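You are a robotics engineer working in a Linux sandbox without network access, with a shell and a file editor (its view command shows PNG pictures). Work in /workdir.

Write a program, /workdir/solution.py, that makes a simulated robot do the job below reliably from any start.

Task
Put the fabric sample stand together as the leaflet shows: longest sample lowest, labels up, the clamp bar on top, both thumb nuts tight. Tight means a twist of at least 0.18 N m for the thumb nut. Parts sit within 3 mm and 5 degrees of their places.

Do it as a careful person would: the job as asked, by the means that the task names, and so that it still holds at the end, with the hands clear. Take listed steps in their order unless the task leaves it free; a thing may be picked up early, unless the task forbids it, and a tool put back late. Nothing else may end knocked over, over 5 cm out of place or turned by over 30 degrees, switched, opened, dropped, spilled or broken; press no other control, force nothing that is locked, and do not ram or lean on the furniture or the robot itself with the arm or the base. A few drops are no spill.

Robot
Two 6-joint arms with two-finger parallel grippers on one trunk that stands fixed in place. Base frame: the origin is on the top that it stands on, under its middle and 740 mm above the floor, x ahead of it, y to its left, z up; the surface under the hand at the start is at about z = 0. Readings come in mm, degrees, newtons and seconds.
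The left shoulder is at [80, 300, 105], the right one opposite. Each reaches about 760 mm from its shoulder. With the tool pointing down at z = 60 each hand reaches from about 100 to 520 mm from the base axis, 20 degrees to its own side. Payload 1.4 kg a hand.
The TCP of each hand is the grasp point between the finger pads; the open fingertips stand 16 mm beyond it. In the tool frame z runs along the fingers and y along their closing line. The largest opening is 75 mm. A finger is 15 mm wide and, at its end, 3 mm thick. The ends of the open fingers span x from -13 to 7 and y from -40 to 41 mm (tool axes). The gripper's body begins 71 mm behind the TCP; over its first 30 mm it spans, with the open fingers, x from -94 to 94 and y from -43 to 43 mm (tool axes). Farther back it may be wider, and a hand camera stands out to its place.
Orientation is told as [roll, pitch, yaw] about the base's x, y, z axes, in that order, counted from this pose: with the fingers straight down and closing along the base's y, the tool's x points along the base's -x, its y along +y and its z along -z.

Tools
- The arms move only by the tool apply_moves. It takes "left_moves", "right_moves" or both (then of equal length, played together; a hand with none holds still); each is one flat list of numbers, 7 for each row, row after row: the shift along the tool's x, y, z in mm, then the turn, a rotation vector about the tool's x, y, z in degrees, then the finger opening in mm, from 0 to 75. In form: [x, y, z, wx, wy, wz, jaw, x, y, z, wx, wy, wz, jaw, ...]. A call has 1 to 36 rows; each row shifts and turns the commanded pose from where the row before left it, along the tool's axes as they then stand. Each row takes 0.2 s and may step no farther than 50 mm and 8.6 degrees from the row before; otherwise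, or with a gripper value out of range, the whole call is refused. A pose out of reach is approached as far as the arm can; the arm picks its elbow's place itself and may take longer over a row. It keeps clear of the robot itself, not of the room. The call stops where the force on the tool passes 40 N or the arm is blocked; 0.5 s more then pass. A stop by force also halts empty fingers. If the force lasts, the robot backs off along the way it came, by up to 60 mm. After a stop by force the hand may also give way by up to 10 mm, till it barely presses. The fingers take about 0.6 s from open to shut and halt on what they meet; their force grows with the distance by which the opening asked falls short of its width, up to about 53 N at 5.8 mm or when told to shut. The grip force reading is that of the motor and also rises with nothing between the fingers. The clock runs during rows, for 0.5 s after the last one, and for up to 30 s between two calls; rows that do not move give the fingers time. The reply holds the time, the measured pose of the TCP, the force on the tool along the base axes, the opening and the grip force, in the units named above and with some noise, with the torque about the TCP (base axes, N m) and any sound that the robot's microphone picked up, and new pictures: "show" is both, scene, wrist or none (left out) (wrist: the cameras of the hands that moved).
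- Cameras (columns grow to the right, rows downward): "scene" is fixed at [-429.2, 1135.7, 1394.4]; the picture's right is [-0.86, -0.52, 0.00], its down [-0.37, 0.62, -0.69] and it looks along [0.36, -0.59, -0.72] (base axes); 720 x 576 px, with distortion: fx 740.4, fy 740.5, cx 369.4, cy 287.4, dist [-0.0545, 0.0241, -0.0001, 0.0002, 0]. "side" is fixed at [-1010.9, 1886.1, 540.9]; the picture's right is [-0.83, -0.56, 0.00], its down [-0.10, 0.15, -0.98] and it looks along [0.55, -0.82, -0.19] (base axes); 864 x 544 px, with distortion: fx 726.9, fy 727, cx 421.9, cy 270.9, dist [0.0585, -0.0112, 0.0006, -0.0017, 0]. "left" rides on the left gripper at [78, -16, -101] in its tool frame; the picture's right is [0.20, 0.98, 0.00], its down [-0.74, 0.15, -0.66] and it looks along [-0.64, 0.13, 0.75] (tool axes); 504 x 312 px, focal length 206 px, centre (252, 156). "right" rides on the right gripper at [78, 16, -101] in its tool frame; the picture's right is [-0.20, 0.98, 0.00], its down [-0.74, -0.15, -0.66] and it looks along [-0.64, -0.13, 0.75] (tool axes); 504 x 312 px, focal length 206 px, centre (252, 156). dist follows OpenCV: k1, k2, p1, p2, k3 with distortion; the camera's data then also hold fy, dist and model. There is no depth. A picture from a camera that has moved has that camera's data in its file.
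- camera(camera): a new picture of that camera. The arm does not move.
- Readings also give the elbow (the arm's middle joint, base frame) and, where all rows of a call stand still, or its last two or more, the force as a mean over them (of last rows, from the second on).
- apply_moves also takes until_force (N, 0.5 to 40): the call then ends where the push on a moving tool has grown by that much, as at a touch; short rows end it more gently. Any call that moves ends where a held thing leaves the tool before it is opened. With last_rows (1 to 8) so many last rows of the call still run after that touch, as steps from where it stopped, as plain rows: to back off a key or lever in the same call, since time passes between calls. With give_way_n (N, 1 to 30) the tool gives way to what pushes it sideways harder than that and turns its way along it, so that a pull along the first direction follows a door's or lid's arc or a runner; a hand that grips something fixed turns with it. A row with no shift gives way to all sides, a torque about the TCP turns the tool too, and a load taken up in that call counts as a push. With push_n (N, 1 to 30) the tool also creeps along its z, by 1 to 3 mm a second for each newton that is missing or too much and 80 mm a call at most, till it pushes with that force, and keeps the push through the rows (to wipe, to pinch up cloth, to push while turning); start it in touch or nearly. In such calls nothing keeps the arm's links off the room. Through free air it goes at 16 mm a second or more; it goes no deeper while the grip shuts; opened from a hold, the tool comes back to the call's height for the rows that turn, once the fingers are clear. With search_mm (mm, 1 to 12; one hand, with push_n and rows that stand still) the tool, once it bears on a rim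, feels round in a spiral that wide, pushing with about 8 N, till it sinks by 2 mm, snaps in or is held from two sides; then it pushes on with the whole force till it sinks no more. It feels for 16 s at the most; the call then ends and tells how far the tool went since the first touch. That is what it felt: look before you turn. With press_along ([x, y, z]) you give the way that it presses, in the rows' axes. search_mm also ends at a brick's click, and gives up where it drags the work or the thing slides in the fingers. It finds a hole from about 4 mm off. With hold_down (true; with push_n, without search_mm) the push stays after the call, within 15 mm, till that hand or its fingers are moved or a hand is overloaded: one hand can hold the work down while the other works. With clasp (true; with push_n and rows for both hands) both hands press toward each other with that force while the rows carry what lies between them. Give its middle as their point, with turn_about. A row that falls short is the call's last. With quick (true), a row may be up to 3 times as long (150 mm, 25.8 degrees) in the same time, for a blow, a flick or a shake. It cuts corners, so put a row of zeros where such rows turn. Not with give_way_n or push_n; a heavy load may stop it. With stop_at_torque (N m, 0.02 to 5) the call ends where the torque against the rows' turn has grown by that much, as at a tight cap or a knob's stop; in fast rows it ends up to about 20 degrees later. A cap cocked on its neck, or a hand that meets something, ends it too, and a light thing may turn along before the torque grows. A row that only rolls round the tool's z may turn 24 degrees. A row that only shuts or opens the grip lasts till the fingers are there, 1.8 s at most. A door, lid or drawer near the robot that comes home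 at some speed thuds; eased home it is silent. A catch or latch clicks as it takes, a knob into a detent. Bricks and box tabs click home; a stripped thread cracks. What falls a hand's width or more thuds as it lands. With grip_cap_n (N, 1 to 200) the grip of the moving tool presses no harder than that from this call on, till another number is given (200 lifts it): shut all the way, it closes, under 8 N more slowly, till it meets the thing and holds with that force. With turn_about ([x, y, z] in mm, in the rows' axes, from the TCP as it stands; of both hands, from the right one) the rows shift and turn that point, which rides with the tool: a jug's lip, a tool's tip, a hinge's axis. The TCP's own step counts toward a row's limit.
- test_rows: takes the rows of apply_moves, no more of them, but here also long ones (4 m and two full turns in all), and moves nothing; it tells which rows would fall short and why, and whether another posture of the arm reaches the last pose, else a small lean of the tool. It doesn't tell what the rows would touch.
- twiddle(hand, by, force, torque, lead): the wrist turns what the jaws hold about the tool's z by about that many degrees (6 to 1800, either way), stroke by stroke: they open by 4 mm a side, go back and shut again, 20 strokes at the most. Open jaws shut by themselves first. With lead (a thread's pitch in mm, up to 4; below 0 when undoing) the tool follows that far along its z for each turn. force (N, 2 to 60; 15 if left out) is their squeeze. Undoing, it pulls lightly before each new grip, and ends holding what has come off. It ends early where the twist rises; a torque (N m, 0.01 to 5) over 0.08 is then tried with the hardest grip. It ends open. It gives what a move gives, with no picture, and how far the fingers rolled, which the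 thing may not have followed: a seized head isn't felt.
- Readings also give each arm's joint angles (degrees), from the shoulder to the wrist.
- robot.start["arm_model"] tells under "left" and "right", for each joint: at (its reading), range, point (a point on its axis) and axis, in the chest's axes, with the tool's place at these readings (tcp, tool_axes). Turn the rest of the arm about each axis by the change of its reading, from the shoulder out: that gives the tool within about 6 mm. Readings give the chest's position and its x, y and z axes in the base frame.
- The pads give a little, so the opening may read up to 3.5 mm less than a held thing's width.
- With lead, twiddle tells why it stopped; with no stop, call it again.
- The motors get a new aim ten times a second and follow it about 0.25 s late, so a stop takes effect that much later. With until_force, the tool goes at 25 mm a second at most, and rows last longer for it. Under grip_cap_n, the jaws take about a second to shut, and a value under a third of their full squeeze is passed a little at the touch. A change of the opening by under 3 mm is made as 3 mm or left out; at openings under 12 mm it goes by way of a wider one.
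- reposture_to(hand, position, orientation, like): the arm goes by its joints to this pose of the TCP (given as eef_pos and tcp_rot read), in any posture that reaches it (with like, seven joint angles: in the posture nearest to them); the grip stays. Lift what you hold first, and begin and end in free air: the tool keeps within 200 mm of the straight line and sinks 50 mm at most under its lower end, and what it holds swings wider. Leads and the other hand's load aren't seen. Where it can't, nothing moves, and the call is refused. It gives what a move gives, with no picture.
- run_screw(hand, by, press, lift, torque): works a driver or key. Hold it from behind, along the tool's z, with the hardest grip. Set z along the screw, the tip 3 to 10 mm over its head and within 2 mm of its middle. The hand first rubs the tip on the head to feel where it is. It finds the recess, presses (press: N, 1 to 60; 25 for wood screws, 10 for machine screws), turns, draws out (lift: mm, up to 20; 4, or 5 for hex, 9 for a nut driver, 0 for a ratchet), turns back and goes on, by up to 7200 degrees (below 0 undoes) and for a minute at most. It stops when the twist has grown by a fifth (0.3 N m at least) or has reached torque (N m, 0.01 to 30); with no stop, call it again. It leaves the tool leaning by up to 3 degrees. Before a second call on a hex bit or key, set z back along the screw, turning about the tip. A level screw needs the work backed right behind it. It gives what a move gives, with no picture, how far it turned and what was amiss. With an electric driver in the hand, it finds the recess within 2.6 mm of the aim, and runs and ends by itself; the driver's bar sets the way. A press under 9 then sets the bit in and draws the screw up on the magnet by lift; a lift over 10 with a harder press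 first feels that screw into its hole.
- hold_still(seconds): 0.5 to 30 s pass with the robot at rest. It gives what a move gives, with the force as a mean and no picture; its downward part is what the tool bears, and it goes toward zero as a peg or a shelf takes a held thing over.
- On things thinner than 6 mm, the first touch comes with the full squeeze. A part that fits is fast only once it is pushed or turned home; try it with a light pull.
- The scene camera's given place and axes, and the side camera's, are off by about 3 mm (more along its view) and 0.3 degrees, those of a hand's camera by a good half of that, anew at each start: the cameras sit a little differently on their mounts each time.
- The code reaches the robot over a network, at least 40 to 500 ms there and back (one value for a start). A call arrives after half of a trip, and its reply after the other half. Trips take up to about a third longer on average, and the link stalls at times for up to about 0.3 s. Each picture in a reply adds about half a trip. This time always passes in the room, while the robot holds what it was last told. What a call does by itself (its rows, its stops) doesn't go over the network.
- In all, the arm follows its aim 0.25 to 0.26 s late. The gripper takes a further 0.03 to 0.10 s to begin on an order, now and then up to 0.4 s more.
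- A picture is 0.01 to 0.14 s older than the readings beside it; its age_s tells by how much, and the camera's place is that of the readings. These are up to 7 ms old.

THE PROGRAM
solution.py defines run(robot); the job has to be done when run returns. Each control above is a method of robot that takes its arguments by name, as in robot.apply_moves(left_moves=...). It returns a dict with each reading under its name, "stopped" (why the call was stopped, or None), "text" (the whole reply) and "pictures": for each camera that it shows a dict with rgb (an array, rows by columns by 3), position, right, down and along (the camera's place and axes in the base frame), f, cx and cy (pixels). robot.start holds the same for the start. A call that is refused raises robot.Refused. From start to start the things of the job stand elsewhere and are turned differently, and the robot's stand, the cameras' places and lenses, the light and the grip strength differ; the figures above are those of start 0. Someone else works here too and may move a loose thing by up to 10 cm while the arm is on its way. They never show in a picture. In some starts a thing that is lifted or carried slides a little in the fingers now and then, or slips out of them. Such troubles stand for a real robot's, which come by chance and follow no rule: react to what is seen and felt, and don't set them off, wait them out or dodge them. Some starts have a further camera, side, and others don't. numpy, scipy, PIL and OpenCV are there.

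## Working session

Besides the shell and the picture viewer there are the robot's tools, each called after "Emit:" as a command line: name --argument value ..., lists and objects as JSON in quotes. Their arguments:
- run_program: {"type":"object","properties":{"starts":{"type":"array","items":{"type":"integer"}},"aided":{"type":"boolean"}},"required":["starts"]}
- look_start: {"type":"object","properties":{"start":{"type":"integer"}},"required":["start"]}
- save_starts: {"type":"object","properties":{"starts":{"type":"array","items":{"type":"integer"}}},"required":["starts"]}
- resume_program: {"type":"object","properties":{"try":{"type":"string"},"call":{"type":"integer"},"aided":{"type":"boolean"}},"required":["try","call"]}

Start 0 reads:
clock: 0.0
left_eef_pos: [398.0, 294.5, 127.5]
left_tcp_rot: [-0.6, 0.1, 0.1]
left_ft_force: [0.4, 0.3, 0.7]
left_moment: [0.0, -0.01, 0.0]
left_width: 75.0
left_finger_force: 0.0
left_joint angles: [0.6, 25.0, 0.0, 73.5, 81.7, 89.4, 0.7]
left_elbow: [191.9, 298.8, 344.1]
right_eef_pos: [397.7, -294.2, 125.6]
right_tcp_rot: [0.6, 0.5, -0.2]
right_ft_force: [1.4, -0.4, -0.3]
right_moment: [0.03, -0.04, 0.0]
right_width: 75.0
right_finger_force: 0.0
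right_joint angles: [0.6, 25.2, 0.0, 73.7, 81.6, 89.4, 0.8]
right_elbow: [192.2, -299.0, 343.8]
chest position: [0.0, 0.0, 105.1]
chest axes: [[1.0, 0.0, 0.0], [0.0, 1.0, 0.0], [0.0, 0.0, 1.0]]
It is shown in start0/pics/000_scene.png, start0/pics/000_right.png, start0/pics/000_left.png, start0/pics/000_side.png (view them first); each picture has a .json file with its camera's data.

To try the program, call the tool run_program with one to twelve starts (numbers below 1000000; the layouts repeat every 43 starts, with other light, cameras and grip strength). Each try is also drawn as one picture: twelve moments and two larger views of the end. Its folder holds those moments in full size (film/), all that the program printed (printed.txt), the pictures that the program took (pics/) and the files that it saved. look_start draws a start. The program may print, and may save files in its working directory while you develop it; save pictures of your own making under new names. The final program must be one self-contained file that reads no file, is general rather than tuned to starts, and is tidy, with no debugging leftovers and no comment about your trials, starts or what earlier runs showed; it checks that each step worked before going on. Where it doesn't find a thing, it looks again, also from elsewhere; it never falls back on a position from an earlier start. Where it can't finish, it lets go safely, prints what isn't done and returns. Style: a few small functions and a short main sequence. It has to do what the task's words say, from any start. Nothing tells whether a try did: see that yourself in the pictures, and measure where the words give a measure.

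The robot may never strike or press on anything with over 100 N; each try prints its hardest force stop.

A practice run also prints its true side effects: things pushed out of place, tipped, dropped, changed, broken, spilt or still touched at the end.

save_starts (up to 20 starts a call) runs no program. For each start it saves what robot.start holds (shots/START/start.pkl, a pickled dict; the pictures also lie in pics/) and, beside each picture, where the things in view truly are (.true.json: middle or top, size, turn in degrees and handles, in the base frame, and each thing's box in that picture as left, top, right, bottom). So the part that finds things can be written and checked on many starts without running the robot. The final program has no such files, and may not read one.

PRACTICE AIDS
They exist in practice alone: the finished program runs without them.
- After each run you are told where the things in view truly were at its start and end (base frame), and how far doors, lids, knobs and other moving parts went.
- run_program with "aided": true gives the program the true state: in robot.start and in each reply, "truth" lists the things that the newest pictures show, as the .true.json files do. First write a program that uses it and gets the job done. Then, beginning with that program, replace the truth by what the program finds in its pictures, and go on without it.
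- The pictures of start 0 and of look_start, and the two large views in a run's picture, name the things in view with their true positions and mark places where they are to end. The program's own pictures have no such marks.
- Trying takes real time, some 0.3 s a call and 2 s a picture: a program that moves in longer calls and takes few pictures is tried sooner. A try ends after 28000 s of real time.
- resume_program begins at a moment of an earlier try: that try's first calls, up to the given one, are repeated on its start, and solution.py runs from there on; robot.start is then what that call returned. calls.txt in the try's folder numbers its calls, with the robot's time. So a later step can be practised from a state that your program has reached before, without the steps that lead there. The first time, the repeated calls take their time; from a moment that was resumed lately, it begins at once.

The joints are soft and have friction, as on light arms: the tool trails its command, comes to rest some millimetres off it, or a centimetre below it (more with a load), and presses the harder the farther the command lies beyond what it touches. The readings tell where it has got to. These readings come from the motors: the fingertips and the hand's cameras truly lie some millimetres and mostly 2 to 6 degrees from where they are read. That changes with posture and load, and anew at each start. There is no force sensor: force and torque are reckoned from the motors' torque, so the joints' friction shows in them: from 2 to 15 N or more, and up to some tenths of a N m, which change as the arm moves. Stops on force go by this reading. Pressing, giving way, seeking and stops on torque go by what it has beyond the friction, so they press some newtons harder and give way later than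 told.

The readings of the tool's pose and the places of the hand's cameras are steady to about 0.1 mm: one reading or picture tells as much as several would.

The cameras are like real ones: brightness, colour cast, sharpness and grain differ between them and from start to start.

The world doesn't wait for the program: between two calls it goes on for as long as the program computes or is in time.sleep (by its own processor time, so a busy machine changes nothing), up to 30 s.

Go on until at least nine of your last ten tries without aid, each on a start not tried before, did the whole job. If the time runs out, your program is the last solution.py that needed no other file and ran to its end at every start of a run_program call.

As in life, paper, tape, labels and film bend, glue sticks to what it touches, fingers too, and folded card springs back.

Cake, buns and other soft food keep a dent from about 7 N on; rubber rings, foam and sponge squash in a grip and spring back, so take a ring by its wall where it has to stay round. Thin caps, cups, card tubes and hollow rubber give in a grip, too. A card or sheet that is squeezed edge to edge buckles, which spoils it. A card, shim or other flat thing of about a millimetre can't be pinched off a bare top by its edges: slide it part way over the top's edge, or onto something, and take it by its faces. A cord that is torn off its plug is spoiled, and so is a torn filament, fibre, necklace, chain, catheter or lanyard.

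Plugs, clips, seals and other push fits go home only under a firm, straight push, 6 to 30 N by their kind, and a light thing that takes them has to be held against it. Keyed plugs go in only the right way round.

```bash
cd /workdir; ls -laR . | head -50; cat start0/pics/*.json; nproc; free -g; python3 -V
```

```text
.:
total 16
drwxr-xr-x  4 agent agent 4096 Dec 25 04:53 .
drwxr-xr-x 22 root  root  4096 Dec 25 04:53 ..
drwxr-xr-x  2 agent agent 4096 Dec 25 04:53 pics
drwxr-xr-x  3 agent agent 4096 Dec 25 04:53 start0

./pics:
total 8
drwxr-xr-x 2 agent agent 4096 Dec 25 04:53 .
drwxr-xr-x 4 agent agent 4096 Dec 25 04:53 ..

./start0:
total 12
drwxr-xr-x 3 agent agent 4096 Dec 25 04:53 .
drwxr-xr-x 4 agent agent 4096 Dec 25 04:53 ..
drwxr-xr-x 2 agent agent 4096 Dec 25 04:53 pics

./start0/pics:
total 1428
drwxr-xr-x 2 agent agent   4096 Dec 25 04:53 .
drwxr-xr-x 3 agent agent   4096 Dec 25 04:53 ..
-rw-r--r-- 1 agent agent    196 Jan  1  1970 000_left.json
-rw-r--r-- 1 agent agent 243243 Jan  1  1970 000_left.png
-rw-r--r-- 1 agent agent    197 Jan  1  1970 000_right.json
-rw-r--r-- 1 agent agent 182146 Jan  1  1970 000_right.png
-rw-r--r-- 1 agent agent    277 Jan  1  1970 000_scene.json
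-rw-r--r-- 1 agent agent 501047 Jan  1  1970 000_scene.png
-rw-r--r-- 1 agent agent    278 Jan  1  1970 000_side.json
-rw-r--r-- 1 agent agent 502621 Jan  1  1970 000_side.png
{"position": [321.0, 278.9, 228.4], "right": [-0.2056, 0.9785, -0.0094], "down": [0.7399, 0.1617, 0.6531], "along": [0.6406, 0.1273, -0.7572], "f": 205.6, "cx": 252.0, "cy": 156.0, "age_s": 0.043}{"position": [320.8, -279.0, 226.8], "right": [0.2057, 0.9786, 0.0093], "down": [0.7434, -0.1624, 0.6488], "along": [0.6364, -0.1266, -0.7609], "f": 205.6, "cx": 252.0, "cy": 156.0, "age_s": 0.023}{"position": [-429.2, 1135.7, 1394.4], "right": [-0.8559, -0.5172, 0.0], "down": [-0.373, 0.6172, -0.6928], "along": [0.3583, -0.5929, -0.7211], "f": 740.4, "cx": 369.4, "cy": 287.4, "fy": 740.5, "dist": [-0.0545, 0.0241, -0.0001, 0.0002, 0], "model": "radial", "age_s": 0.074}{"position": [-1010.9, 1886.1, 540.9], "right": [-0.8297, -0.5582, 0.0], "down": [-0.1042, 0.1549, -0.9824], "along": [0.5484, -0.8151, -0.1867], "f": 726.9, "cx": 421.9, "cy": 270.9, "fy": 727.0, "dist": [0.0585, -0.0112, 0.0006, -0.0017, 0], "model": "radial", "age_s": 0.118}2
               total        used        free      shared  buff/cache   available
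Mem:               3           0           3           0           0           3
Swap:              0           0           0
Python 3.13.15
```

View /workdir/start0/pics/000_scene.png

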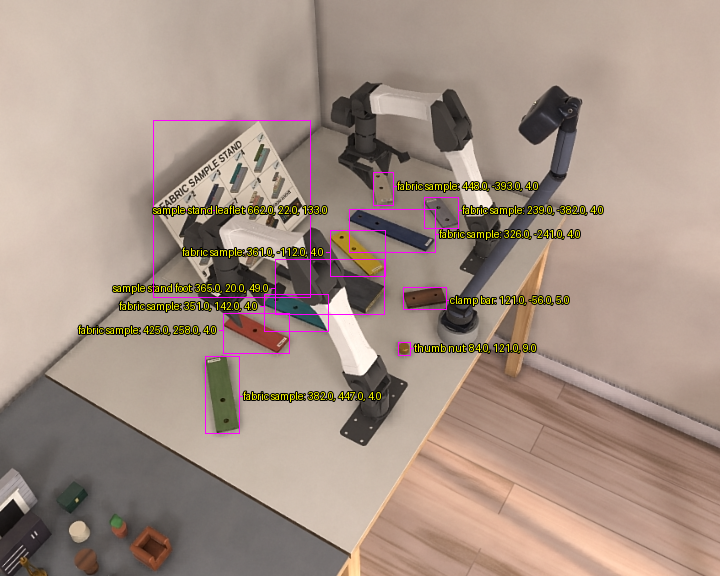

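View /workdir/start0/pics/000_right.png

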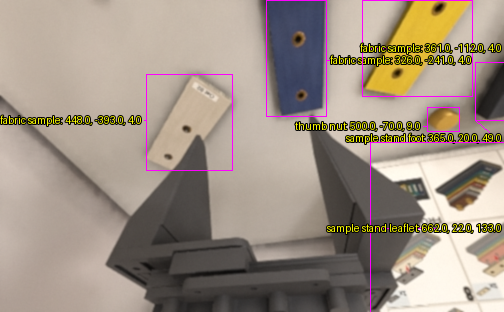

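View /workdir/start0/pics/000_left.png

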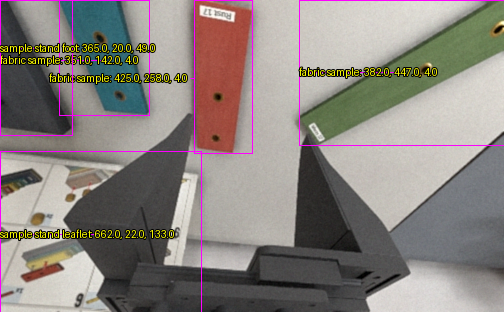

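View /workdir/start0/pics/000_side.png

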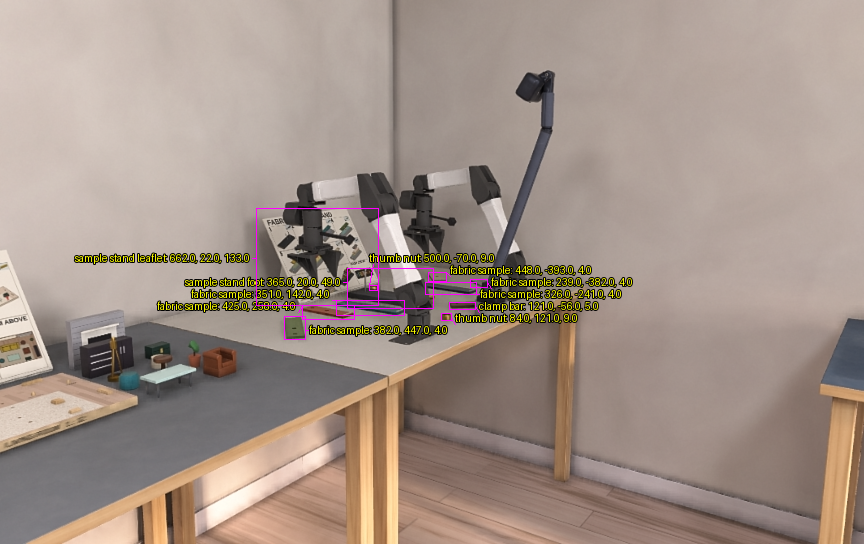

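Emit:
save_starts --starts '[0,1,2,3,4,5,6,7,8,9,10,11,12,13,14,15,16,17,18,19]'

```text
shots/0: start.pkl, pics/000_scene.true.json, pics/000_right.true.json, pics/000_left.true.json, pics/000_side.true.json
shots/1: start.pkl, pics/000_scene.true.json, pics/000_right.true.json, pics/000_left.true.json, pics/000_side.true.json
shots/2: start.pkl, pics/000_scene.true.json, pics/000_right.true.json, pics/000_left.true.json, pics/000_side.true.json
shots/3: start.pkl, pics/000_scene.true.json, pics/000_right.true.json, pics/000_left.true.json, pics/000_side.true.json
shots/4: start.pkl, pics/000_scene.true.json, pics/000_right.true.json, pics/000_left.true.json, pics/000_side.true.json
shots/5: start.pkl, pics/000_scene.true.json, pics/000_right.true.json, pics/000_left.true.json, pics/000_side.true.json
shots/6: start.pkl, pics/000_scene.true.json, pics/000_right.true.json, pics/000_left.true.json, pics/000_side.true.json
shots/7: start.pkl, pics/000_scene.true.json, pics/000_right.true.json, pics/000_left.true.json, pics/000_side.true.json
shots/8: start.pkl, pics/000_scene.true.json, pics/000_right.true.json, pics/000_left.true.json, pics/000_side.true.json
shots/9: start.pkl, pics/000_scene.true.json, pics/000_right.true.json, pics/000_left.true.json, pics/000_side.true.json
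shots/10: start.pkl, pics/000_scene.true.json, pics/000_right.true.json, pics/000_left.true.json, pics/000_side.true.json
shots/11: start.pkl, pics/000_scene.true.json, pics/000_right.true.json, pics/000_left.true.json, pics/000_side.true.json
shots/12: start.pkl, pics/000_scene.true.json, pics/000_right.true.json, pics/000_left.true.json, pics/000_side.true.json
shots/13: start.pkl, pics/000_scene.true.json, pics/000_right.true.json, pics/000_left.true.json, pics/000_side.true.json
shots/14: start.pkl, pics/000_scene.true.json, pics/000_right.true.json, pics/000_left.true.json, pics/000_side.true.json
shots/15: start.pkl, pics/000_scene.true.json, pics/000_right.true.json, pics/000_left.true.json, pics/000_side.true.json
shots/16: start.pkl, pics/000_scene.true.json, pics/000_right.true.json, pics/000_left.true.json, pics/000_side.true.json
shots/17: start.pkl, pics/000_scene.true.json, pics/000_right.true.json, pics/000_left.true.json, pics/000_side.true.json
shots/18: start.pkl, pics/000_scene.true.json, pics/000_right.true.json, pics/000_left.true.json, pics/000_side.true.json
shots/19: start.pkl, pics/000_scene.true.json, pics/000_right.true.json, pics/000_left.true.json, pics/000_side.true.json
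```

```bash
cd /workdir; ls shots/0 shots/0/pics; cat shots/0/pics/000_scene.true.json; echo; python3 -c "
import pickle
d=pickle.load(open('shots/0/start.pkl','rb'))
for k,v in d.items():
    if k=='pictures':
        for c,p in v.items(): print(c,{a:(b if a!='rgb' else b.shape) for a,b in p.items()})
    else: print(k,':',v)
"; pip list 2>/dev/null
```

```text
shots/0:
pics
start.pkl

shots/0/pics:
000_left.json
000_left.png
000_left.true.json
000_right.json
000_right.png
000_right.true.json
000_scene.json
000_scene.png
000_scene.true.json
000_side.json
000_side.png
000_side.true.json
{"time_s": 0.0, "things": [{"name": "fabric sample", "centre": [326.0, -241.0, 4.0], "size": [50.0, 250.0, 8.0], "yaw": -90.0, "tilt": 0, "foot_top_z": [0.0, 8.0], "box": [349, 209, 435, 252]}, {"name": "fabric sample", "centre": [351.0, 142.0, 4.0], "size": [50.0, 229.0, 8.0], "yaw": -87.0, "tilt": 0, "foot_top_z": [0.0, 8.0], "box": [264, 294, 328, 331]}, {"name": "fabric sample", "centre": [382.0, 447.0, 4.0], "size": [50.0, 208.0, 8.0], "yaw": 46.0, "tilt": 0, "foot_top_z": [0.0, 8.0], "box": [205, 356, 239, 433]}, {"name": "fabric sample", "centre": [361.0, -112.0, 4.0], "size": [50.0, 187.0, 8.0], "yaw": -113.0, "tilt": 0, "foot_top_z": [0.0, 8.0], "box": [330, 230, 385, 276]}, {"name": "fabric sample", "centre": [425.0, 258.0, 4.0], "size": [50.0, 166.0, 8.0], "yaw": -91.0, "tilt": 0, "foot_top_z": [0.0, 8.0], "box": [223, 313, 289, 353]}, {"name": "fabric sample", "centre": [448.0, -393.0, 4.0], "size": [50.0, 145.0, 8.0], "yaw": -140.0, "tilt": 0, "foot_top_z": [0.0, 8.0], "box": [373, 172, 393, 205]}, {"name": "fabric sample", "centre": [239.0, -382.0, 4.0], "size": [50.0, 124.0, 8.0], "yaw": 53.0, "tilt": 0, "foot_top_z": [0.0, 8.0], "box": [424, 197, 458, 228]}, {"name": "clamp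 bar", "centre": [121.0, -56.0, 5.0], "size": [50.0, 102.0, 10.0], "yaw": 132.0, "tilt": 0, "foot_top_z": [0.0, 10.0], "box": [403, 287, 446, 309]}, {"name": "thumb nut", "centre": [84.0, 121.0, 9.0], "size": [27.0, 27.0, 17.0], "yaw": -24.0, "tilt": 0, "foot_top_z": [0.0, 17.0], "box": [398, 342, 410, 355]}, {"name": "thumb nut", "centre": [500.0, -70.0, 9.0], "size": [27.0, 27.0, 17.0], "yaw": -24.0, "tilt": 0, "foot_top_z": [0.0, 17.0]}, {"name": "sample stand foot", "centre": [365.0, 20.0, 49.0], "size": [96.0, 280.0, 98.0], "yaw": -90.0, "tilt": 0, "foot_top_z": [0.0, 98.0], "box": [275, 259, 384, 314]}, {"name": "sample stand leaflet", "centre": [662.0, 22.0, 133.0], "size": [420.0, 193.0, 265.0], "yaw": -90.0, "tilt": 0, "foot_top_z": [0.0, 265.0], "box": [153, 120, 310, 297]}]}
stopped : None
text : clock: 0.0
left_eef_pos: [398.0, 294.5, 127.5]
left_tcp_rot: [-0.6, 0.1, 0.1]
left_ft_force: [0.4, 0.3, 0.7]
left_moment: [0.0, -0.01, 0.0]
left_width: 75.0
left_finger_force: 0.0
left_joint angles: [0.6, 25.0, 0.0, 73.5, 81.7, 89.4, 0.7]
left_elbow: [191.9, 298.8, 344.1]
right_eef_pos: [397.7, -294.2, 125.6]
right_tcp_rot: [0.6, 0.5, -0.2]
right_ft_force: [1.4, -0.4, -0.3]
right_moment: [0.03, -0.04, 0.0]
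right_width: 75.0
right_finger_force: 0.0
right_joint angles: [0.6, 25.2, 0.0, 73.7, 81.6, 89.4, 0.8]
right_elbow: [192.2, -299.0, 343.8]
chest position: [0.0, 0.0, 105.1]
chest axes: [[1.0, 0.0, 0.0], [0.0, 1.0, 0.0], [0.0, 0.0, 1.0]]
clock : 0.0
left_eef_pos : [398.0, 294.5, 127.5]
left_tcp_rot : [-0.6, 0.1, 0.1]
left_ft_force : [0.4, 0.3, 0.7]
left_moment : [0.0, -0.01, 0.0]
left_width : 75.0
left_finger_force : 0.0
left_joint angles : [0.6, 25.0, 0.0, 73.5, 81.7, 89.4, 0.7]
left_elbow : [191.9, 298.8, 344.1]
right_eef_pos : [397.7, -294.2, 125.6]
right_tcp_rot : [0.6, 0.5, -0.2]
right_ft_force : [1.4, -0.4, -0.3]
right_moment : [0.03, -0.04, 0.0]
right_width : 75.0
right_finger_force : 0.0
right_joint angles : [0.6, 25.2, 0.0, 73.7, 81.6, 89.4, 0.8]
right_elbow : [192.2, -299.0, 343.8]
chest position : [0.0, 0.0, 105.1]
chest axes : [[1.0, 0.0, 0.0], [0.0, 1.0, 0.0], [0.0, 0.0, 1.0]]
scene {'position': array([-429.2, 1135.7, 1394.4]), 'right': array([-0.8559, -0.5172,  0.    ]), 'down': array([-0.373 ,  0.6172, -0.6928]), 'along': array([ 0.3583, -0.5929, -0.7211]), 'f': 740.4, 'cx': 369.4, 'cy': 287.4, 'fy': 740.5, 'dist': array([-0.0545,  0.0241, -0.0001,  0.0002,  0.    ]), 'model': 'radial', 'age_s': 0.074, 'rgb': (576, 720, 3)}
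right {'position': array([ 320.8, -279. ,  226.8]), 'right': array([0.2057, 0.9786, 0.0093]), 'down': array([ 0.7434, -0.1624,  0.6488]), 'along': array([ 0.6364, -0.1266, -0.7609]), 'f': 205.6, 'cx': 252.0, 'cy': 156.0, 'age_s': 0.023, 'rgb': (312, 504, 3)}
left {'position': array([321. , 278.9, 228.4]), 'right': array([-0.2056,  0.9785, -0.0094]), 'down': array([0.7399, 0.1617, 0.6531]), 'along': array([ 0.6406,  0.1273, -0.7572]), 'f': 205.6, 'cx': 252.0, 'cy': 156.0, 'age_s': 0.043, 'rgb': (312, 504, 3)}
side {'position': array([-1010.9,  1886.1,   540.9]), 'right': array([-0.8297, -0.5582,  0.    ]), 'down': array([-0.1042,  0.1549, -0.9824]), 'along': array([ 0.5484, -0.8151, -0.1867]), 'f': 726.9, 'cx': 421.9, 'cy': 270.9, 'fy': 727.0, 'dist': array([ 0.0585, -0.0112,  0.0006, -0.0017,  0.    ]), 'model': 'radial', 'age_s': 0.118, 'rgb': (544, 864, 3)}
arm_model : {'left': {'at': [0.55, 24.99, 0.0, 73.46, 81.69, 89.37, 0.69], 'range': [[-148.0, 173.0], [-88.0, 118.0], [0.0, 0.0], [2.0, 175.0], [-88.0, 88.0], [2.0, 178.0], [-118.0, 118.0]], 'point': [[60.0, 300.0, -40.9], [80.0, 299.8, 0.0], [80.0, 299.8, 0.0], [191.5, 298.7, 239.3], [442.7, 296.3, 262.7], [482.0, 295.9, 188.6], [442.4, 295.9, 153.4]], 'axis': [[0.0, 0.0, -1.0], [0.0097, 1.0, 0.0], [0.0, 0.0, 0.0], [0.0097, 1.0, 0.0], [0.0097, 1.0, 0.0], [1.0, -0.0097, -0.0024], [0.0025, 0.011, 0.9999]], 'slides': [False, False, False, False, False, False, False], 'tcp': [398.1, 294.4, 22.5], 'tool_axes': [[-1.0, -0.0024, 0.0025], [-0.0025, 0.9999, -0.011], [-0.0025, -0.011, -0.9999]]}, 'right': {'at': [0.57, 25.18, 0.0, 73.71, 81.57, 89.39, 0.75], 'range': [[-148.0, 173.0], [-88.0, 118.0], [0.0, 0.0], [2.0, 175.0], [-88.0, 88.0], [2.0, 178.0], [-118.0, 118.0]], 'point': [[60.0, -300.0, -40.9], [80.0, -299.8, 0.0],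 [80.0, -299.8, 0.0], [192.3, -298.7, 239.0], [443.6, -296.2, 260.4], [482.5, -295.8, 186.1], [442.8, -295.8, 151.1]], 'axis': [[0.0, 0.0, 1.0], [-0.01, 1.0, 0.0], [0.0, 0.0, 0.0], [-0.01, 1.0, 0.0], [-0.01, 1.0, 0.0], [-0.9999, -0.01, 0.0079], [-0.008, 0.0105, -0.9999]], 'slides': [False, False, False, False, False, False, False], 'tcp': [397.7, -294.3, 20.5], 'tool_axes': [[-1.0, 0.0031, 0.008], [0.0032, 0.9999, 0.0105], [-0.008, 0.0105, -0.9999]]}}
```

```bash
cd /workdir; python3 - <<'E'
import json,glob,pickle
import numpy as np
for s in range(20):
    d=pickle.load(open(f'shots/{s}/start.pkl','rb'))
    print('== start',s, list(d['pictures']), d['pictures']['scene']['position'], d['pictures']['scene']['f'], d['pictures']['scene']['rgb'].shape, d['pictures']['left']['f'],d['pictures']['left']['rgb'].shape, d['left_eef_pos'], d['right_eef_pos'])
    t=json.load(open(f'shots/{s}/pics/000_scene.true.json'))
    for th in t['things']:
        print('   ',th['name'],th['centre'],th['size'],th['yaw'],th['tilt'], 'box' in th, {k:v for k,v in th.items() if k not in ('name','centre','size','yaw','tilt','box','foot_top_z')} or '')
E
python3 -c "import cv2,scipy,numpy,PIL;print(cv2.__version__,scipy.__version__,numpy.__version__,PIL.__version__)"; python3 -c "import torch"; python3 -c "import matplotlib"; python3 -c "import sklearn"; which gcc cc g++
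```

```text
== start 0 ['scene', 'right', 'left', 'side'] [-429.2 1135.7 1394.4] 740.4 (576, 720, 3) 205.6 (312, 504, 3) [398.0, 294.5, 127.5] [397.7, -294.2, 125.6]
    fabric sample [326.0, -241.0, 4.0] [50.0, 250.0, 8.0] -90.0 0 True 
    fabric sample [351.0, 142.0, 4.0] [50.0, 229.0, 8.0] -87.0 0 True 
    fabric sample [382.0, 447.0, 4.0] [50.0, 208.0, 8.0] 46.0 0 True 
    fabric sample [361.0, -112.0, 4.0] [50.0, 187.0, 8.0] -113.0 0 True 
    fabric sample [425.0, 258.0, 4.0] [50.0, 166.0, 8.0] -91.0 0 True 
    fabric sample [448.0, -393.0, 4.0] [50.0, 145.0, 8.0] -140.0 0 True 
    fabric sample [239.0, -382.0, 4.0] [50.0, 124.0, 8.0] 53.0 0 True 
    clamp bar [121.0, -56.0, 5.0] [50.0, 102.0, 10.0] 132.0 0 True 
    thumb nut [84.0, 121.0, 9.0] [27.0, 27.0, 17.0] -24.0 0 True 
    thumb nut [500.0, -70.0, 9.0] [27.0, 27.0, 17.0] -24.0 0 False 
    sample stand foot [365.0, 20.0, 49.0] [96.0, 280.0, 98.0] -90.0 0 True 
    sample stand leaflet [662.0, 22.0, 133.0] [420.0, 193.0, 265.0] -90.0 0 True 
== start 1 ['scene', 'right', 'left', 'side'] [589.5 713.5 803.6] 642.9 (576, 720, 3) 205.6 (312, 504, 3) [397.0, 294.4, 116.7] [398.8, -294.5, 124.7]
    fabric sample [307.0, -271.0, 4.0] [50.0, 250.0, 8.0] -85.0 0 True 
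    fabric sample [313.0, 112.0, 4.0] [50.0, 229.0, 8.0] -84.0 0 True 
    fabric sample [296.0, 357.0, 4.0] [50.0, 208.0, 8.0] -126.0 0 True 
    fabric sample [466.0, -163.0, 4.0] [50.0, 187.0, 8.0] 105.0 0 True 
    fabric sample [429.0, 213.0, 4.0] [50.0, 166.0, 8.0] -80.0 0 True 
    fabric sample [154.0, -409.0, 4.0] [50.0, 145.0, 8.0] -164.0 0 True 
    fabric sample [508.0, -434.0, 4.0] [50.0, 124.0, 8.0] 69.0 0 True 
    clamp bar [276.0, -180.0, 5.0] [50.0, 102.0, 10.0] 106.0 0 True 
    thumb nut [102.0, 182.0, 9.0] [27.0, 27.0, 17.0] 171.0 0 True 
    thumb nut [502.0, 55.0, 9.0] [27.0, 27.0, 17.0] 63.0 0 True 
    sample stand foot [365.0, -30.0, 49.0] [96.0, 280.0, 98.0] -90.0 0 True 
    sample stand leaflet [686.0, -22.0, 133.0] [420.0, 193.0, 265.0] -89.0 0 True 
== start 2 ['scene', 'right', 'left', 'side'] [-166.2 -467.5  999.5] 564.7 (576, 720, 3) 205.6 (312, 504, 3) [397.3, 294.0, 116.8] [398.4, -294.5, 124.8]
    fabric sample [395.0, -393.0, 4.0] [50.0, 250.0, 8.0] 170.0 0 True 
    fabric sample [278.0, 117.0, 4.0] [50.0, 229.0, 8.0] -94.0 0 True 
    fabric sample [262.0, 373.0, 4.0] [50.0, 208.0, 8.0] 62.0 0 True 
    fabric sample [386.0, -183.0, 4.0] [50.0, 187.0, 8.0] 92.0 0 True 
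    fabric sample [437.0, 216.0, 4.0] [50.0, 166.0, 8.0] -86.0 0 True 
    fabric sample [521.0, -422.0, 4.0] [50.0, 145.0, 8.0] 17.0 0 True 
    fabric sample [219.0, -351.0, 4.0] [50.0, 124.0, 8.0] -12.0 0 True 
    clamp bar [212.0, -185.0, 5.0] [50.0, 102.0, 10.0] -21.0 0 True 
    thumb nut [421.0, 308.0, 9.0] [27.0, 27.0, 17.0] -23.0 0 True 
    thumb nut [536.0, 94.0, 9.0] [27.0, 27.0, 17.0] 48.0 0 True 
    sample stand foot [365.0, -30.0, 49.0] [96.0, 280.0, 98.0] -90.0 0 True 
    sample stand leaflet [678.0, -54.0, 133.0] [420.0, 193.0, 265.0] -91.0 0 True 
== start 3 ['scene', 'right', 'left', 'side'] [-270.9  463.8  773.6] 591.4 (576, 720, 3) 205.6 (312, 504, 3) [397.6, 293.5, 114.0] [397.6, -293.8, 125.1]
    fabric sample [422.0, -200.0, 4.0] [50.0, 250.0, 8.0] -98.0 0 True 
    fabric sample [189.0, 145.0, 4.0] [50.0, 229.0, 8.0] -93.0 0 True 
    fabric sample [245.0, 302.0, 4.0] [50.0, 208.0, 8.0] -140.0 0 True 
    fabric sample [342.0, -105.0, 4.0] [50.0, 187.0, 8.0] -88.0 0 True 
    fabric sample [417.0, 147.0, 4.0] [50.0, 166.0, 8.0] -100.0 0 True 
    fabric sample [427.0, -401.0, 4.0] [50.0, 145.0, 8.0] 22.0 0 True 
    fabric sample [263.0, -410.0, 4.0] [50.0, 124.0, 8.0] -86.0 0 True 
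    clamp bar [172.0, -148.0, 5.0] [50.0, 102.0, 10.0] -172.0 0 True 
    thumb nut [152.0, 38.0, 9.0] [27.0, 27.0, 17.0] -137.0 0 True 
    thumb nut [504.0, -120.0, 9.0] [27.0, 27.0, 17.0] 152.0 0 True 
    sample stand foot [365.0, 20.0, 49.0] [96.0, 280.0, 98.0] -90.0 0 True 
    sample stand leaflet [674.0, 47.0, 133.0] [420.0, 193.0, 265.0] -87.0 0 True 
== start 4 ['scene', 'right', 'left', 'side'] [565.  617.7 804.7] 569.1 (576, 720, 3) 205.6 (312, 504, 3) [398.0, 293.8, 126.8] [397.5, -294.3, 125.4]
    fabric sample [292.0, -218.0, 4.0] [50.0, 250.0, 8.0] -89.0 0 True 
    fabric sample [136.0, 149.0, 4.0] [50.0, 229.0, 8.0] 79.0 0 True 
    fabric sample [258.0, 335.0, 4.0] [50.0, 208.0, 8.0] -90.0 0 True 
    fabric sample [388.0, -83.0, 4.0] [50.0, 187.0, 8.0] -97.0 0 True 
    fabric sample [329.0, 253.0, 4.0] [50.0, 166.0, 8.0] -95.0 0 True 
    fabric sample [325.0, -292.0, 4.0] [50.0, 145.0, 8.0] -95.0 0 True 
    fabric sample [331.0, -396.0, 4.0] [50.0, 124.0, 8.0] 93.0 0 True 
    clamp bar [95.0, -54.0, 5.0] [50.0, 102.0, 10.0] -1.0 0 True 
    thumb nut [330.0, 145.0, 9.0] [27.0, 27.0, 17.0] -65.0 0 True 
    thumb nut [384.0, 406.0, 9.0] [27.0, 27.0, 17.0] 31.0 0 True 
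    sample stand foot [315.0, 20.0, 49.0] [96.0, 280.0, 98.0] -90.0 0 True 
    sample stand leaflet [605.0, 20.0, 133.0] [420.0, 193.0, 265.0] -91.0 0 True 
== start 5 ['scene', 'right', 'left', 'side'] [ 518.7 1598.  1017.9] 740.4 (576, 720, 3) 205.6 (312, 504, 3) [398.0, 293.7, 108.5] [397.9, -294.2, 124.7]
    fabric sample [349.0, -119.0, 4.0] [50.0, 250.0, 8.0] -86.0 0 True 
    fabric sample [296.0, 249.0, 4.0] [50.0, 229.0, 8.0] -85.0 0 True 
    fabric sample [412.0, 477.0, 4.0] [50.0, 208.0, 8.0] -93.0 0 True 
    fabric sample [452.0, 21.0, 4.0] [50.0, 187.0, 8.0] -92.0 0 True 
    fabric sample [375.0, 381.0, 4.0] [50.0, 166.0, 8.0] -99.0 0 True 
    fabric sample [551.0, -217.0, 4.0] [50.0, 145.0, 8.0] 4.0 0 True 
    fabric sample [239.0, -242.0, 4.0] [50.0, 124.0, 8.0] -53.0 0 True 
    clamp bar [116.0, 53.0, 5.0] [50.0, 102.0, 10.0] 39.0 0 True 
    thumb nut [216.0, 498.0, 9.0] [27.0, 27.0, 17.0] -162.0 0 True 
    thumb nut [527.0, 295.0, 9.0] [27.0, 27.0, 17.0] -142.0 0 True 
    sample stand foot [365.0, 120.0, 49.0] [96.0, 280.0, 98.0] -90.0 0 True 
    sample stand leaflet [687.0, 193.0, 133.0] [420.0, 193.0, 265.0] -89.0 0 True 
== start 6 ['scene', 'right', 'left', 'side'] [372.1 460.4 976.6] 498.5 (576, 720, 3) 205.6 (312, 504, 3) [398.2, 294.7, 125.3] [397.4, -294.2, 125.3]
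    fabric sample [361.0, -299.0, 4.0] [50.0, 250.0, 8.0] -89.0 0 True 
    fabric sample [383.0, 54.0, 4.0] [50.0, 229.0, 8.0] -88.0 0 True 
    fabric sample [513.0, 312.0, 4.0] [50.0, 208.0, 8.0] 63.0 0 True 
    fabric sample [393.0, -211.0, 4.0] [50.0, 187.0, 8.0] -80.0 0 True 
    fabric sample [351.0, 159.0, 4.0] [50.0, 166.0, 8.0] -64.0 0 True 
    fabric sample [274.0, -522.0, 4.0] [50.0, 145.0, 8.0] -38.0 0 True 
    fabric sample [268.0, -390.0, 4.0] [50.0, 124.0, 8.0] -72.0 0 True 
    clamp bar [198.0, -199.0, 5.0] [50.0, 102.0, 10.0] -133.0 0 True 
    thumb nut [185.0, 24.0, 9.0] [27.0, 27.0, 17.0] 148.0 0 True 
    thumb nut [190.0, -95.0, 9.0] [27.0, 27.0, 17.0] 14.0 0 True 
    sample stand foot [365.0, -80.0, 49.0] [96.0, 280.0, 98.0] -90.0 0 True 
    sample stand leaflet [656.0, 4.0, 133.0] [420.0, 193.0, 265.0] -87.0 0 True 
    model tree [340.0, 720.0, 32.0] [28.0, 28.0, 64.0] -90.0 0 False 
    model trunk [475.0, 720.0, 16.0] [50.0, 30.0, 31.0] -90.0 0 False 
== start 7 ['scene', 'right', 'left', 'side'] [-640.1 1703.5 1382.1] 740.4 (576, 720, 3) 205.6 (312, 504, 3) [397.5, 294.3, 116.5] [398.1, -293.8, 124.4]
    fabric sample [190.0, -147.0, 4.0] [50.0, 250.0, 8.0] -89.0 0 True 
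    fabric sample [273.0, 266.0, 4.0] [50.0, 229.0, 8.0] 90.0 0 True 
    fabric sample [257.0, 465.0, 4.0] [50.0, 208.0, 8.0] -47.0 0 True 
    fabric sample [418.0, -52.0, 4.0] [50.0, 187.0, 8.0] -87.0 0 True 
    fabric sample [513.0, 455.0, 4.0] [50.0, 166.0, 8.0] -70.0 0 True 
    fabric sample [485.0, -213.0, 4.0] [50.0, 145.0, 8.0] 118.0 0 True 
    fabric sample [256.0, -310.0, 4.0] [50.0, 124.0, 8.0] 140.0 0 True 
    clamp bar [214.0, -16.0, 5.0] [50.0, 102.0, 10.0] 57.0 0 True 
    thumb nut [163.0, 118.0, 9.0] [27.0, 27.0, 17.0] -151.0 0 False 
    thumb nut [372.0, 31.0, 9.0] [27.0, 27.0, 17.0] 133.0 0 True 
    sample stand foot [365.0, 120.0, 49.0] [96.0, 280.0, 98.0] -90.0 0 True 
    sample stand leaflet [670.0, 106.0, 133.0] [420.0, 193.0, 265.0] -95.0 0 True 
== start 8 ['scene', 'right', 'left', 'side'] [-405.3  536.5  734.3] 639.8 (576, 720, 3) 205.6 (312, 504, 3) [398.0, 293.5, 113.6] [398.9, -293.9, 123.9]
    fabric sample [399.0, -424.0, 4.0] [50.0, 250.0, 8.0] 116.0 0 True 
    fabric sample [344.0, 152.0, 4.0] [50.0, 229.0, 8.0] 78.0 0 True 
    fabric sample [204.0, 367.0, 4.0] [50.0, 208.0, 8.0] 16.0 0 True 
    fabric sample [418.0, -86.0, 4.0] [50.0, 187.0, 8.0] -88.0 0 True 
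    fabric sample [430.0, 248.0, 4.0] [50.0, 166.0, 8.0] -85.0 0 True 
    fabric sample [465.0, -267.0, 4.0] [50.0, 145.0, 8.0] 53.0 0 True 
    fabric sample [227.0, -398.0, 4.0] [50.0, 124.0, 8.0] -172.0 0 True 
    clamp bar [275.0, -204.0, 5.0] [50.0, 102.0, 10.0] 38.0 0 True 
    thumb nut [173.0, 100.0, 9.0] [27.0, 27.0, 17.0] -120.0 0 True 
    thumb nut [495.0, 178.0, 9.0] [27.0, 27.0, 17.0] -96.0 0 False 
    sample stand foot [365.0, 20.0, 49.0] [96.0, 280.0, 98.0] -90.0 0 True 
    sample stand leaflet [667.0, 52.0, 133.0] [420.0, 193.0, 265.0] -86.0 0 True 
== start 9 ['scene', 'right', 'left', 'side'] [  56.6  633.6 1034.2] 533.7 (576, 720, 3) 205.6 (312, 504, 3) [394.2, 294.2, 121.2] [398.1, -294.9, 125.0]
    fabric sample [270.0, -248.0, 4.0] [50.0, 250.0, 8.0] -98.0 0 True 
    fabric sample [291.0, 151.0, 4.0] [50.0, 229.0, 8.0] 80.0 0 True 
    fabric sample [267.0, 453.0, 4.0] [50.0, 208.0, 8.0] -9.0 0 True 
    fabric sample [381.0, -132.0, 4.0] [50.0, 187.0, 8.0] -71.0 0 True 
    fabric sample [335.0, 244.0, 4.0] [50.0, 166.0, 8.0] 86.0 0 True 
    fabric sample [500.0, -402.0, 4.0] [50.0, 145.0, 8.0] -35.0 0 True 
    fabric sample [214.0, -405.0, 4.0] [50.0, 124.0, 8.0] 159.0 0 True 
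    clamp bar [137.0, -117.0, 5.0] [50.0, 102.0, 10.0] -32.0 0 True 
    thumb nut [169.0, -5.0, 9.0] [27.0, 27.0, 17.0] 58.0 0 True 
    thumb nut [590.0, 229.0, 9.0] [27.0, 27.0, 17.0] -121.0 0 True 
    sample stand foot [365.0, 20.0, 49.0] [96.0, 280.0, 98.0] -90.0 0 True 
    sample stand leaflet [669.0, -51.0, 133.0] [420.0, 193.0, 265.0] -95.0 0 True 
== start 10 ['scene', 'right', 'left', 'side'] [-385.7 1083.1 1250.5] 740.4 (576, 720, 3) 205.6 (312, 504, 3) [397.9, 296.3, 113.1] [397.9, -294.3, 124.7]
    fabric sample [340.0, -314.0, 4.0] [50.0, 250.0, 8.0] -88.0 0 True 
    fabric sample [269.0, 79.0, 4.0] [50.0, 229.0, 8.0] 90.0 0 True 
    fabric sample [322.0, 241.0, 4.0] [50.0, 208.0, 8.0] -90.0 0 True 
    fabric sample [451.0, -210.0, 4.0] [50.0, 187.0, 8.0] -101.0 0 True 
    fabric sample [421.0, 150.0, 4.0] [50.0, 166.0, 8.0] -91.0 0 True 
    fabric sample [464.0, -417.0, 4.0] [50.0, 145.0, 8.0] -105.0 0 True 
    fabric sample [171.0, -424.0, 4.0] [50.0, 124.0, 8.0] 39.0 0 True 
    clamp bar [229.0, -207.0, 5.0] [50.0, 102.0, 10.0] 145.0 0 True 
    thumb nut [300.0, 177.0, 9.0] [27.0, 27.0, 17.0] 134.0 0 True 
    thumb nut [295.0, 307.0, 9.0] [27.0, 27.0, 17.0] -93.0 0 True 
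    sample stand foot [365.0, -80.0, 49.0] [96.0, 280.0, 98.0] -90.0 0 True 
    sample stand leaflet [682.0, -27.0, 133.0] [420.0, 193.0, 265.0] -90.0 0 True 
    model tree [340.0, 720.0, 32.0] [28.0, 28.0, 64.0] -90.0 0 True 
    model trunk [475.0, 720.0, 16.0] [50.0, 30.0, 31.0] -90.0 0 True 
== start 11 ['scene', 'right', 'left', 'side'] [ -45.3 -360.8  954.2] 515.5 (576, 720, 3) 205.6 (312, 504, 3) [397.4, 294.4, 113.5] [399.0, -294.3, 124.4]
    fabric sample [303.0, -118.0, 4.0] [50.0, 250.0, 8.0] -90.0 0 True 
    fabric sample [294.0, 278.0, 4.0] [50.0, 229.0, 8.0] -85.0 0 True 
    fabric sample [220.0, 520.0, 4.0] [50.0, 208.0, 8.0] -48.0 0 True 
    fabric sample [408.0, -2.0, 4.0] [50.0, 187.0, 8.0] -68.0 0 True 
    fabric sample [355.0, 366.0, 4.0] [50.0, 166.0, 8.0] -89.0 0 True 
    fabric sample [542.0, -204.0, 4.0] [50.0, 145.0, 8.0] -87.0 0 True 
    fabric sample [267.0, -269.0, 4.0] [50.0, 124.0, 8.0] -6.0 0 True 
    clamp bar [205.0, -4.0, 5.0] [50.0, 102.0, 10.0] 74.0 0 True 
    thumb nut [67.0, 137.0, 9.0] [27.0, 27.0, 17.0] -107.0 0 True 
    thumb nut [494.0, 138.0, 9.0] [27.0, 27.0, 17.0] 18.0 0 True 
    sample stand foot [315.0, 120.0, 49.0] [96.0, 280.0, 98.0] -90.0 0 True 
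    sample stand leaflet [631.0, 129.0, 133.0] [420.0, 193.0, 265.0] -89.0 0 True 
== start 12 ['scene', 'right', 'left', 'side'] [-259.6  781.1 1150.3] 740.4 (576, 720, 3) 205.6 (312, 504, 3) [397.6, 294.3, 117.6] [397.7, -294.2, 125.3]
    fabric sample [362.0, -117.0, 4.0] [50.0, 250.0, 8.0] -85.0 0 True 
    fabric sample [419.0, 265.0, 4.0] [50.0, 229.0, 8.0] -89.0 0 True 
    fabric sample [249.0, 468.0, 4.0] [50.0, 208.0, 8.0] -111.0 0 True 
    fabric sample [434.0, -22.0, 4.0] [50.0, 187.0, 8.0] -92.0 0 True 
    fabric sample [468.0, 442.0, 4.0] [50.0, 166.0, 8.0] 103.0 0 True 
    fabric sample [620.0, -164.0, 4.0] [50.0, 145.0, 8.0] -127.0 0 True 
    fabric sample [232.0, -251.0, 4.0] [50.0, 124.0, 8.0] 51.0 0 True 
    clamp bar [284.0, -15.0, 5.0] [50.0, 102.0, 10.0] 180.0 0 True 
    thumb nut [318.0, 344.0, 9.0] [27.0, 27.0, 17.0] 101.0 0 True 
    thumb nut [400.0, 210.0, 9.0] [27.0, 27.0, 17.0] 178.0 0 True 
    sample stand foot [365.0, 120.0, 49.0] [96.0, 280.0, 98.0] -90.0 0 True 
    sample stand leaflet [670.0, 128.0, 133.0] [420.0, 193.0, 265.0] -90.0 0 True 
== start 13 ['scene', 'right', 'left', 'side'] [-303.7  476.9  688.5] 551.2 (576, 720, 3) 205.6 (312, 504, 3) [397.6, 294.7, 117.2] [397.7, -293.8, 124.8]
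    fabric sample [271.0, -442.0, 4.0] [50.0, 250.0, 8.0] -92.0 0 True 
    fabric sample [373.0, -5.0, 4.0] [50.0, 229.0, 8.0] -106.0 0 True 
    fabric sample [303.0, 120.0, 4.0] [50.0, 208.0, 8.0] -95.0 0 True 
    fabric sample [442.0, -369.0, 4.0] [50.0, 187.0, 8.0] -90.0 0 True 
    fabric sample [377.0, 275.0, 4.0] [50.0, 166.0, 8.0] 96.0 0 True 
    fabric sample [547.0, -517.0, 4.0] [50.0, 145.0, 8.0] 20.0 0 True 
    fabric sample [210.0, -585.0, 4.0] [50.0, 124.0, 8.0] 33.0 0 True 
    clamp bar [246.0, -360.0, 5.0] [50.0, 102.0, 10.0] -82.0 0 True 
    thumb nut [95.0, -2.0, 9.0] [27.0, 27.0, 17.0] 121.0 0 True 
    thumb nut [366.0, -96.0, 9.0] [27.0, 27.0, 17.0] -96.0 0 True 
    sample stand foot [365.0, -180.0, 49.0] [96.0, 280.0, 98.0] -90.0 0 True 
    sample stand leaflet [663.0, -186.0, 133.0] [420.0, 193.0, 265.0] -87.0 0 True 
    model tree [340.0, 620.0, 32.0] [28.0, 28.0, 64.0] -90.0 0 False 
    model trunk [475.0, 620.0, 16.0] [50.0, 30.0, 31.0] -90.0 0 False 
    model armchair [255.0, 620.0, 26.0] [56.0, 55.0, 53.0] -90.0 0 False 
    model side table [340.0, 705.0, 23.0] [40.0, 40.0, 45.0] -90.0 0 False 
== start 14 ['scene', 'right', 'left', 'side'] [-201.2 1319.9 1092.6] 740.4 (576, 720, 3) 205.6 (312, 504, 3) [396.9, 294.1, 111.9] [181.9, -529.3, 124.9]
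    fabric sample [353.0, -576.0, 4.0] [50.0, 250.0, 8.0] 169.0 0 True 
    fabric sample [133.0, -122.0, 4.0] [50.0, 229.0, 8.0] 23.0 0 True 
    fabric sample [341.0, 235.0, 4.0] [50.0, 208.0, 8.0] -59.0 0 True 
    fabric sample [423.0, -354.0, 4.0] [50.0, 187.0, 8.0] -74.0 0 True 
    fabric sample [382.0, -3.0, 4.0] [50.0, 166.0, 8.0] 74.0 0 True 
    fabric sample [484.0, -621.0, 4.0] [50.0, 145.0, 8.0] -139.0 0 True 
    fabric sample [125.0, -422.0, 4.0] [50.0, 124.0, 8.0] -8.0 0 True 
    clamp bar [213.0, -298.0, 5.0] [50.0, 102.0, 10.0] 74.0 0 True 
    thumb nut [447.0, 94.0, 9.0] [27.0, 27.0, 17.0] 107.0 0 True 
    thumb nut [249.0, 123.0, 9.0] [27.0, 27.0, 17.0] -81.0 0 True 
    model tree [340.0, 620.0, 32.0] [28.0, 28.0, 64.0] -90.0 0 True 
    model trunk [475.0, 620.0, 16.0] [50.0, 30.0, 31.0] -90.0 0 True 
    model armchair [255.0, 620.0, 26.0] [56.0, 55.0, 53.0] -90.0 0 True 
    sample stand foot [365.0, -180.0, 49.0] [96.0, 280.0, 98.0] -90.0 0 True 
    model side table [340.0, 705.0, 23.0] [40.0, 40.0, 45.0] -90.0 0 True 
== start 15 ['scene', 'right', 'left', 'side'] [-99.  751.8 633.8] 631.3 (576, 720, 3) 205.6 (312, 504, 3) [398.5, 294.0, 113.8] [398.1, -293.4, 125.3]
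    fabric sample [376.0, -164.0, 4.0] [50.0, 250.0, 8.0] -88.0 0 True 
    fabric sample [313.0, 192.0, 4.0] [50.0, 229.0, 8.0] -100.0 0 True 
    fabric sample [455.0, 440.0, 4.0] [50.0, 208.0, 8.0] -75.0 0 True 
    fabric sample [469.0, -60.0, 4.0] [50.0, 187.0, 8.0] -97.0 0 True 
    fabric sample [467.0, 325.0, 4.0] [50.0, 166.0, 8.0] -82.0 0 True 
    fabric sample [447.0, -254.0, 4.0] [50.0, 145.0, 8.0] -96.0 0 True 
    fabric sample [428.0, -373.0, 4.0] [50.0, 124.0, 8.0] -68.0 0 True 
    clamp bar [247.0, -278.0, 5.0] [50.0, 102.0, 10.0] -120.0 0 True 
    thumb nut [237.0, 284.0, 9.0] [27.0, 27.0, 17.0] 124.0 0 True 
    thumb nut [531.0, 208.0, 9.0] [27.0, 27.0, 17.0] -164.0 0 True 
    sample stand foot [365.0, 70.0, 49.0] [96.0, 280.0, 98.0] -90.0 0 True 
    sample stand leaflet [684.0, 102.0, 133.0] [420.0, 193.0, 265.0] -92.0 0 True 
== start 16 ['scene', 'right', 'left', 'side'] [-259.8  703.5 1106.1] 740.4 (576, 720, 3) 205.6 (312, 504, 3) [397.2, 294.6, 117.6] [397.2, -293.9, 125.1]
    fabric sample [350.0, -400.0, 4.0] [50.0, 250.0, 8.0] -98.0 0 True 
    fabric sample [391.0, -15.0, 4.0] [50.0, 229.0, 8.0] -43.0 0 True 
    fabric sample [228.0, 156.0, 4.0] [50.0, 208.0, 8.0] -89.0 0 True 
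    fabric sample [414.0, -301.0, 4.0] [50.0, 187.0, 8.0] -91.0 0 True 
    fabric sample [416.0, 236.0, 4.0] [50.0, 166.0, 8.0] -5.0 0 True 
    fabric sample [377.0, -588.0, 4.0] [50.0, 145.0, 8.0] 98.0 0 True 
    fabric sample [126.0, -477.0, 4.0] [50.0, 124.0, 8.0] 60.0 0 True 
    clamp bar [243.0, -297.0, 5.0] [50.0, 102.0, 10.0] 116.0 0 True 
    thumb nut [251.0, 21.0, 9.0] [27.0, 27.0, 17.0] -175.0 0 True 
    thumb nut [551.0, 73.0, 9.0] [27.0, 27.0, 17.0] 148.0 0 False 
    sample stand foot [365.0, -180.0, 49.0] [96.0, 280.0, 98.0] -90.0 0 True 
    sample stand leaflet [656.0, -250.0, 133.0] [420.0, 193.0, 265.0] -99.0 0 True 
    model tree [340.0, 620.0, 32.0] [28.0, 28.0, 64.0] -90.0 0 False 
    model trunk [475.0, 620.0, 16.0] [50.0, 30.0, 31.0] -90.0 0 False 
    model armchair [255.0, 620.0, 26.0] [56.0, 55.0, 53.0] -90.0 0 False 
    model side table [340.0, 705.0, 23.0] [40.0, 40.0, 45.0] -90.0 0 False 
== start 17 ['scene', 'right', 'left', 'side'] [-12.4 359.1 987.2] 582.7 (576, 720, 3) 205.6 (312, 504, 3) [398.0, 293.9, 120.2] [397.3, -294.6, 126.6]
    fabric sample [315.0, -393.0, 4.0] [50.0, 250.0, 8.0] -95.0 0 True 
    fabric sample [375.0, -30.0, 4.0] [50.0, 229.0, 8.0] -92.0 0 True 
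    fabric sample [474.0, 186.0, 4.0] [50.0, 208.0, 8.0] 90.0 0 True 
    fabric sample [425.0, -292.0, 4.0] [50.0, 187.0, 8.0] 99.0 0 True 
    fabric sample [357.0, 76.0, 4.0] [50.0, 166.0, 8.0] 75.0 0 True 
    fabric sample [353.0, -603.0, 4.0] [50.0, 145.0, 8.0] -12.0 0 True 
    fabric sample [134.0, -483.0, 4.0] [50.0, 124.0, 8.0] -93.0 0 True 
    clamp bar [549.0, -553.0, 5.0] [50.0, 102.0, 10.0] 98.0 0 True 
    thumb nut [530.0, -52.0, 9.0] [27.0, 27.0, 17.0] 168.0 0 True 
    thumb nut [377.0, -94.0, 9.0] [27.0, 27.0, 17.0] -122.0 0 True 
    sample stand foot [365.0, -180.0, 49.0] [96.0, 280.0, 98.0] -90.0 0 True 
    sample stand leaflet [685.0, -179.0, 133.0] [420.0, 193.0, 265.0] -90.0 0 True 
    model trunk [475.0, 620.0, 16.0] [50.0, 30.0, 31.0] -90.0 0 False 
== start 18 ['scene', 'right', 'left', 'side'] [-607.7  150.8 1226.9] 740.4 (576, 720, 3) 205.6 (312, 504, 3) [305.1, 294.6, 131.3] [397.4, -294.6, 124.6]
    fabric sample [577.0, -300.0, 4.0] [50.0, 250.0, 8.0] -43.0 0 True 
    fabric sample [335.0, 10.0, 4.0] [50.0, 229.0, 8.0] -34.0 0 True 
    fabric sample [191.0, 181.0, 4.0] [50.0, 208.0, 8.0] 107.0 0 True 
    fabric sample [528.0, -171.0, 4.0] [50.0, 187.0, 8.0] -51.0 0 True 
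    fabric sample [264.0, 79.0, 4.0] [50.0, 166.0, 8.0] -40.0 0 True 
    fabric sample [771.0, -252.0, 4.0] [50.0, 145.0, 8.0] 117.0 0 True 
    fabric sample [349.0, -549.0, 4.0] [50.0, 124.0, 8.0] -20.0 0 True 
    clamp bar [254.0, -346.0, 5.0] [50.0, 102.0, 10.0] -159.0 0 True 
    thumb nut [148.0, -143.0, 9.0] [27.0, 27.0, 17.0] 100.0 0 True 
    thumb nut [175.0, -42.0, 9.0] [27.0, 27.0, 17.0] -142.0 0 True 
    sample stand foot [385.0, -152.0, 49.0] [96.0, 280.0, 98.0] -45.0 0 True 
    sample stand leaflet [561.0, 125.0, 133.0] [420.0, 193.0, 265.0] -44.0 0 True 
== start 19 ['scene', 'right', 'left', 'side'] [-94.2  -0.9 627.8] 374.3 (576, 720, 3) 205.6 (312, 504, 3) [397.1, 293.7, 116.2] [398.4, -293.6, 124.6]
    fabric sample [270.0, -218.0, 4.0] [50.0, 250.0, 8.0] -91.0 0 True 
    fabric sample [373.0, 150.0, 4.0] [50.0, 229.0, 8.0] 93.0 0 True 
    fabric sample [417.0, 442.0, 4.0] [50.0, 208.0, 8.0] 107.0 0 True 
    fabric sample [383.0, -117.0, 4.0] [50.0, 187.0, 8.0] -94.0 0 True 
    fabric sample [419.0, 302.0, 4.0] [50.0, 166.0, 8.0] -77.0 0 True 
    fabric sample [599.0, -359.0, 4.0] [50.0, 145.0, 8.0] 120.0 0 True 
    fabric sample [201.0, -374.0, 4.0] [50.0, 124.0, 8.0] -13.0 0 True 
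    clamp bar [119.0, -99.0, 5.0] [50.0, 102.0, 10.0] -127.0 0 True 
    thumb nut [294.0, 301.0, 9.0] [27.0, 27.0, 17.0] -12.0 0 True 
    thumb nut [550.0, 291.0, 9.0] [27.0, 27.0, 17.0] 30.0 0 True 
    sample stand foot [365.0, 20.0, 49.0] [96.0, 280.0, 98.0] -90.0 0 True 
    sample stand leaflet [679.0, 20.0, 133.0] [420.0, 193.0, 265.0] -90.0 0 True 
4.12.0 1.16.1 2.3.5 12.3.0Traceback (most recent call last):
  File "<string>", line 1, in <module>
    import torch
ModuleNotFoundError: No module named 'torch'
Traceback (most recent call last):
  File "<string>", line 1, in <module>
    import matplotlib
ModuleNotFoundError: No module named 'matplotlib'
Traceback (most recent call last):
  File "<string>", line 1, in <module>
    import sklearn
ModuleNotFoundError: No module named 'sklearn'
which: no gcc in (/usr/local/sbin:/usr/local/bin:/usr/sbin:/usr/bin:/sbin:/bin)
which: no cc in (/usr/local/sbin:/usr/local/bin:/usr/sbin:/usr/bin:/sbin:/bin)
which: no g++ in (/usr/local/sbin:/usr/local/bin:/usr/sbin:/usr/bin:/sbin:/bin)
```

```bash
cd /workdir; mkdir -p v; python3 - <<'E'
import pickle,cv2,numpy as np
ims=[]
for s in range(12):
    d=pickle.load(open(f'shots/{s}/start.pkl','rb'))
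    im=d['pictures']['scene']['rgb']
    im=cv2.resize(im,(600,480),interpolation=cv2.INTER_AREA)
    cv2.putText(im,str(s),(5,25),0,1,(255,0,0),2)
    ims.append(im)
M=np.vstack([np.hstack(ims[i*3:i*3+3]) for i in range(4)])
cv2.imwrite('v/m.png',M[...,::-1])
E
```

```text
(no output)
```

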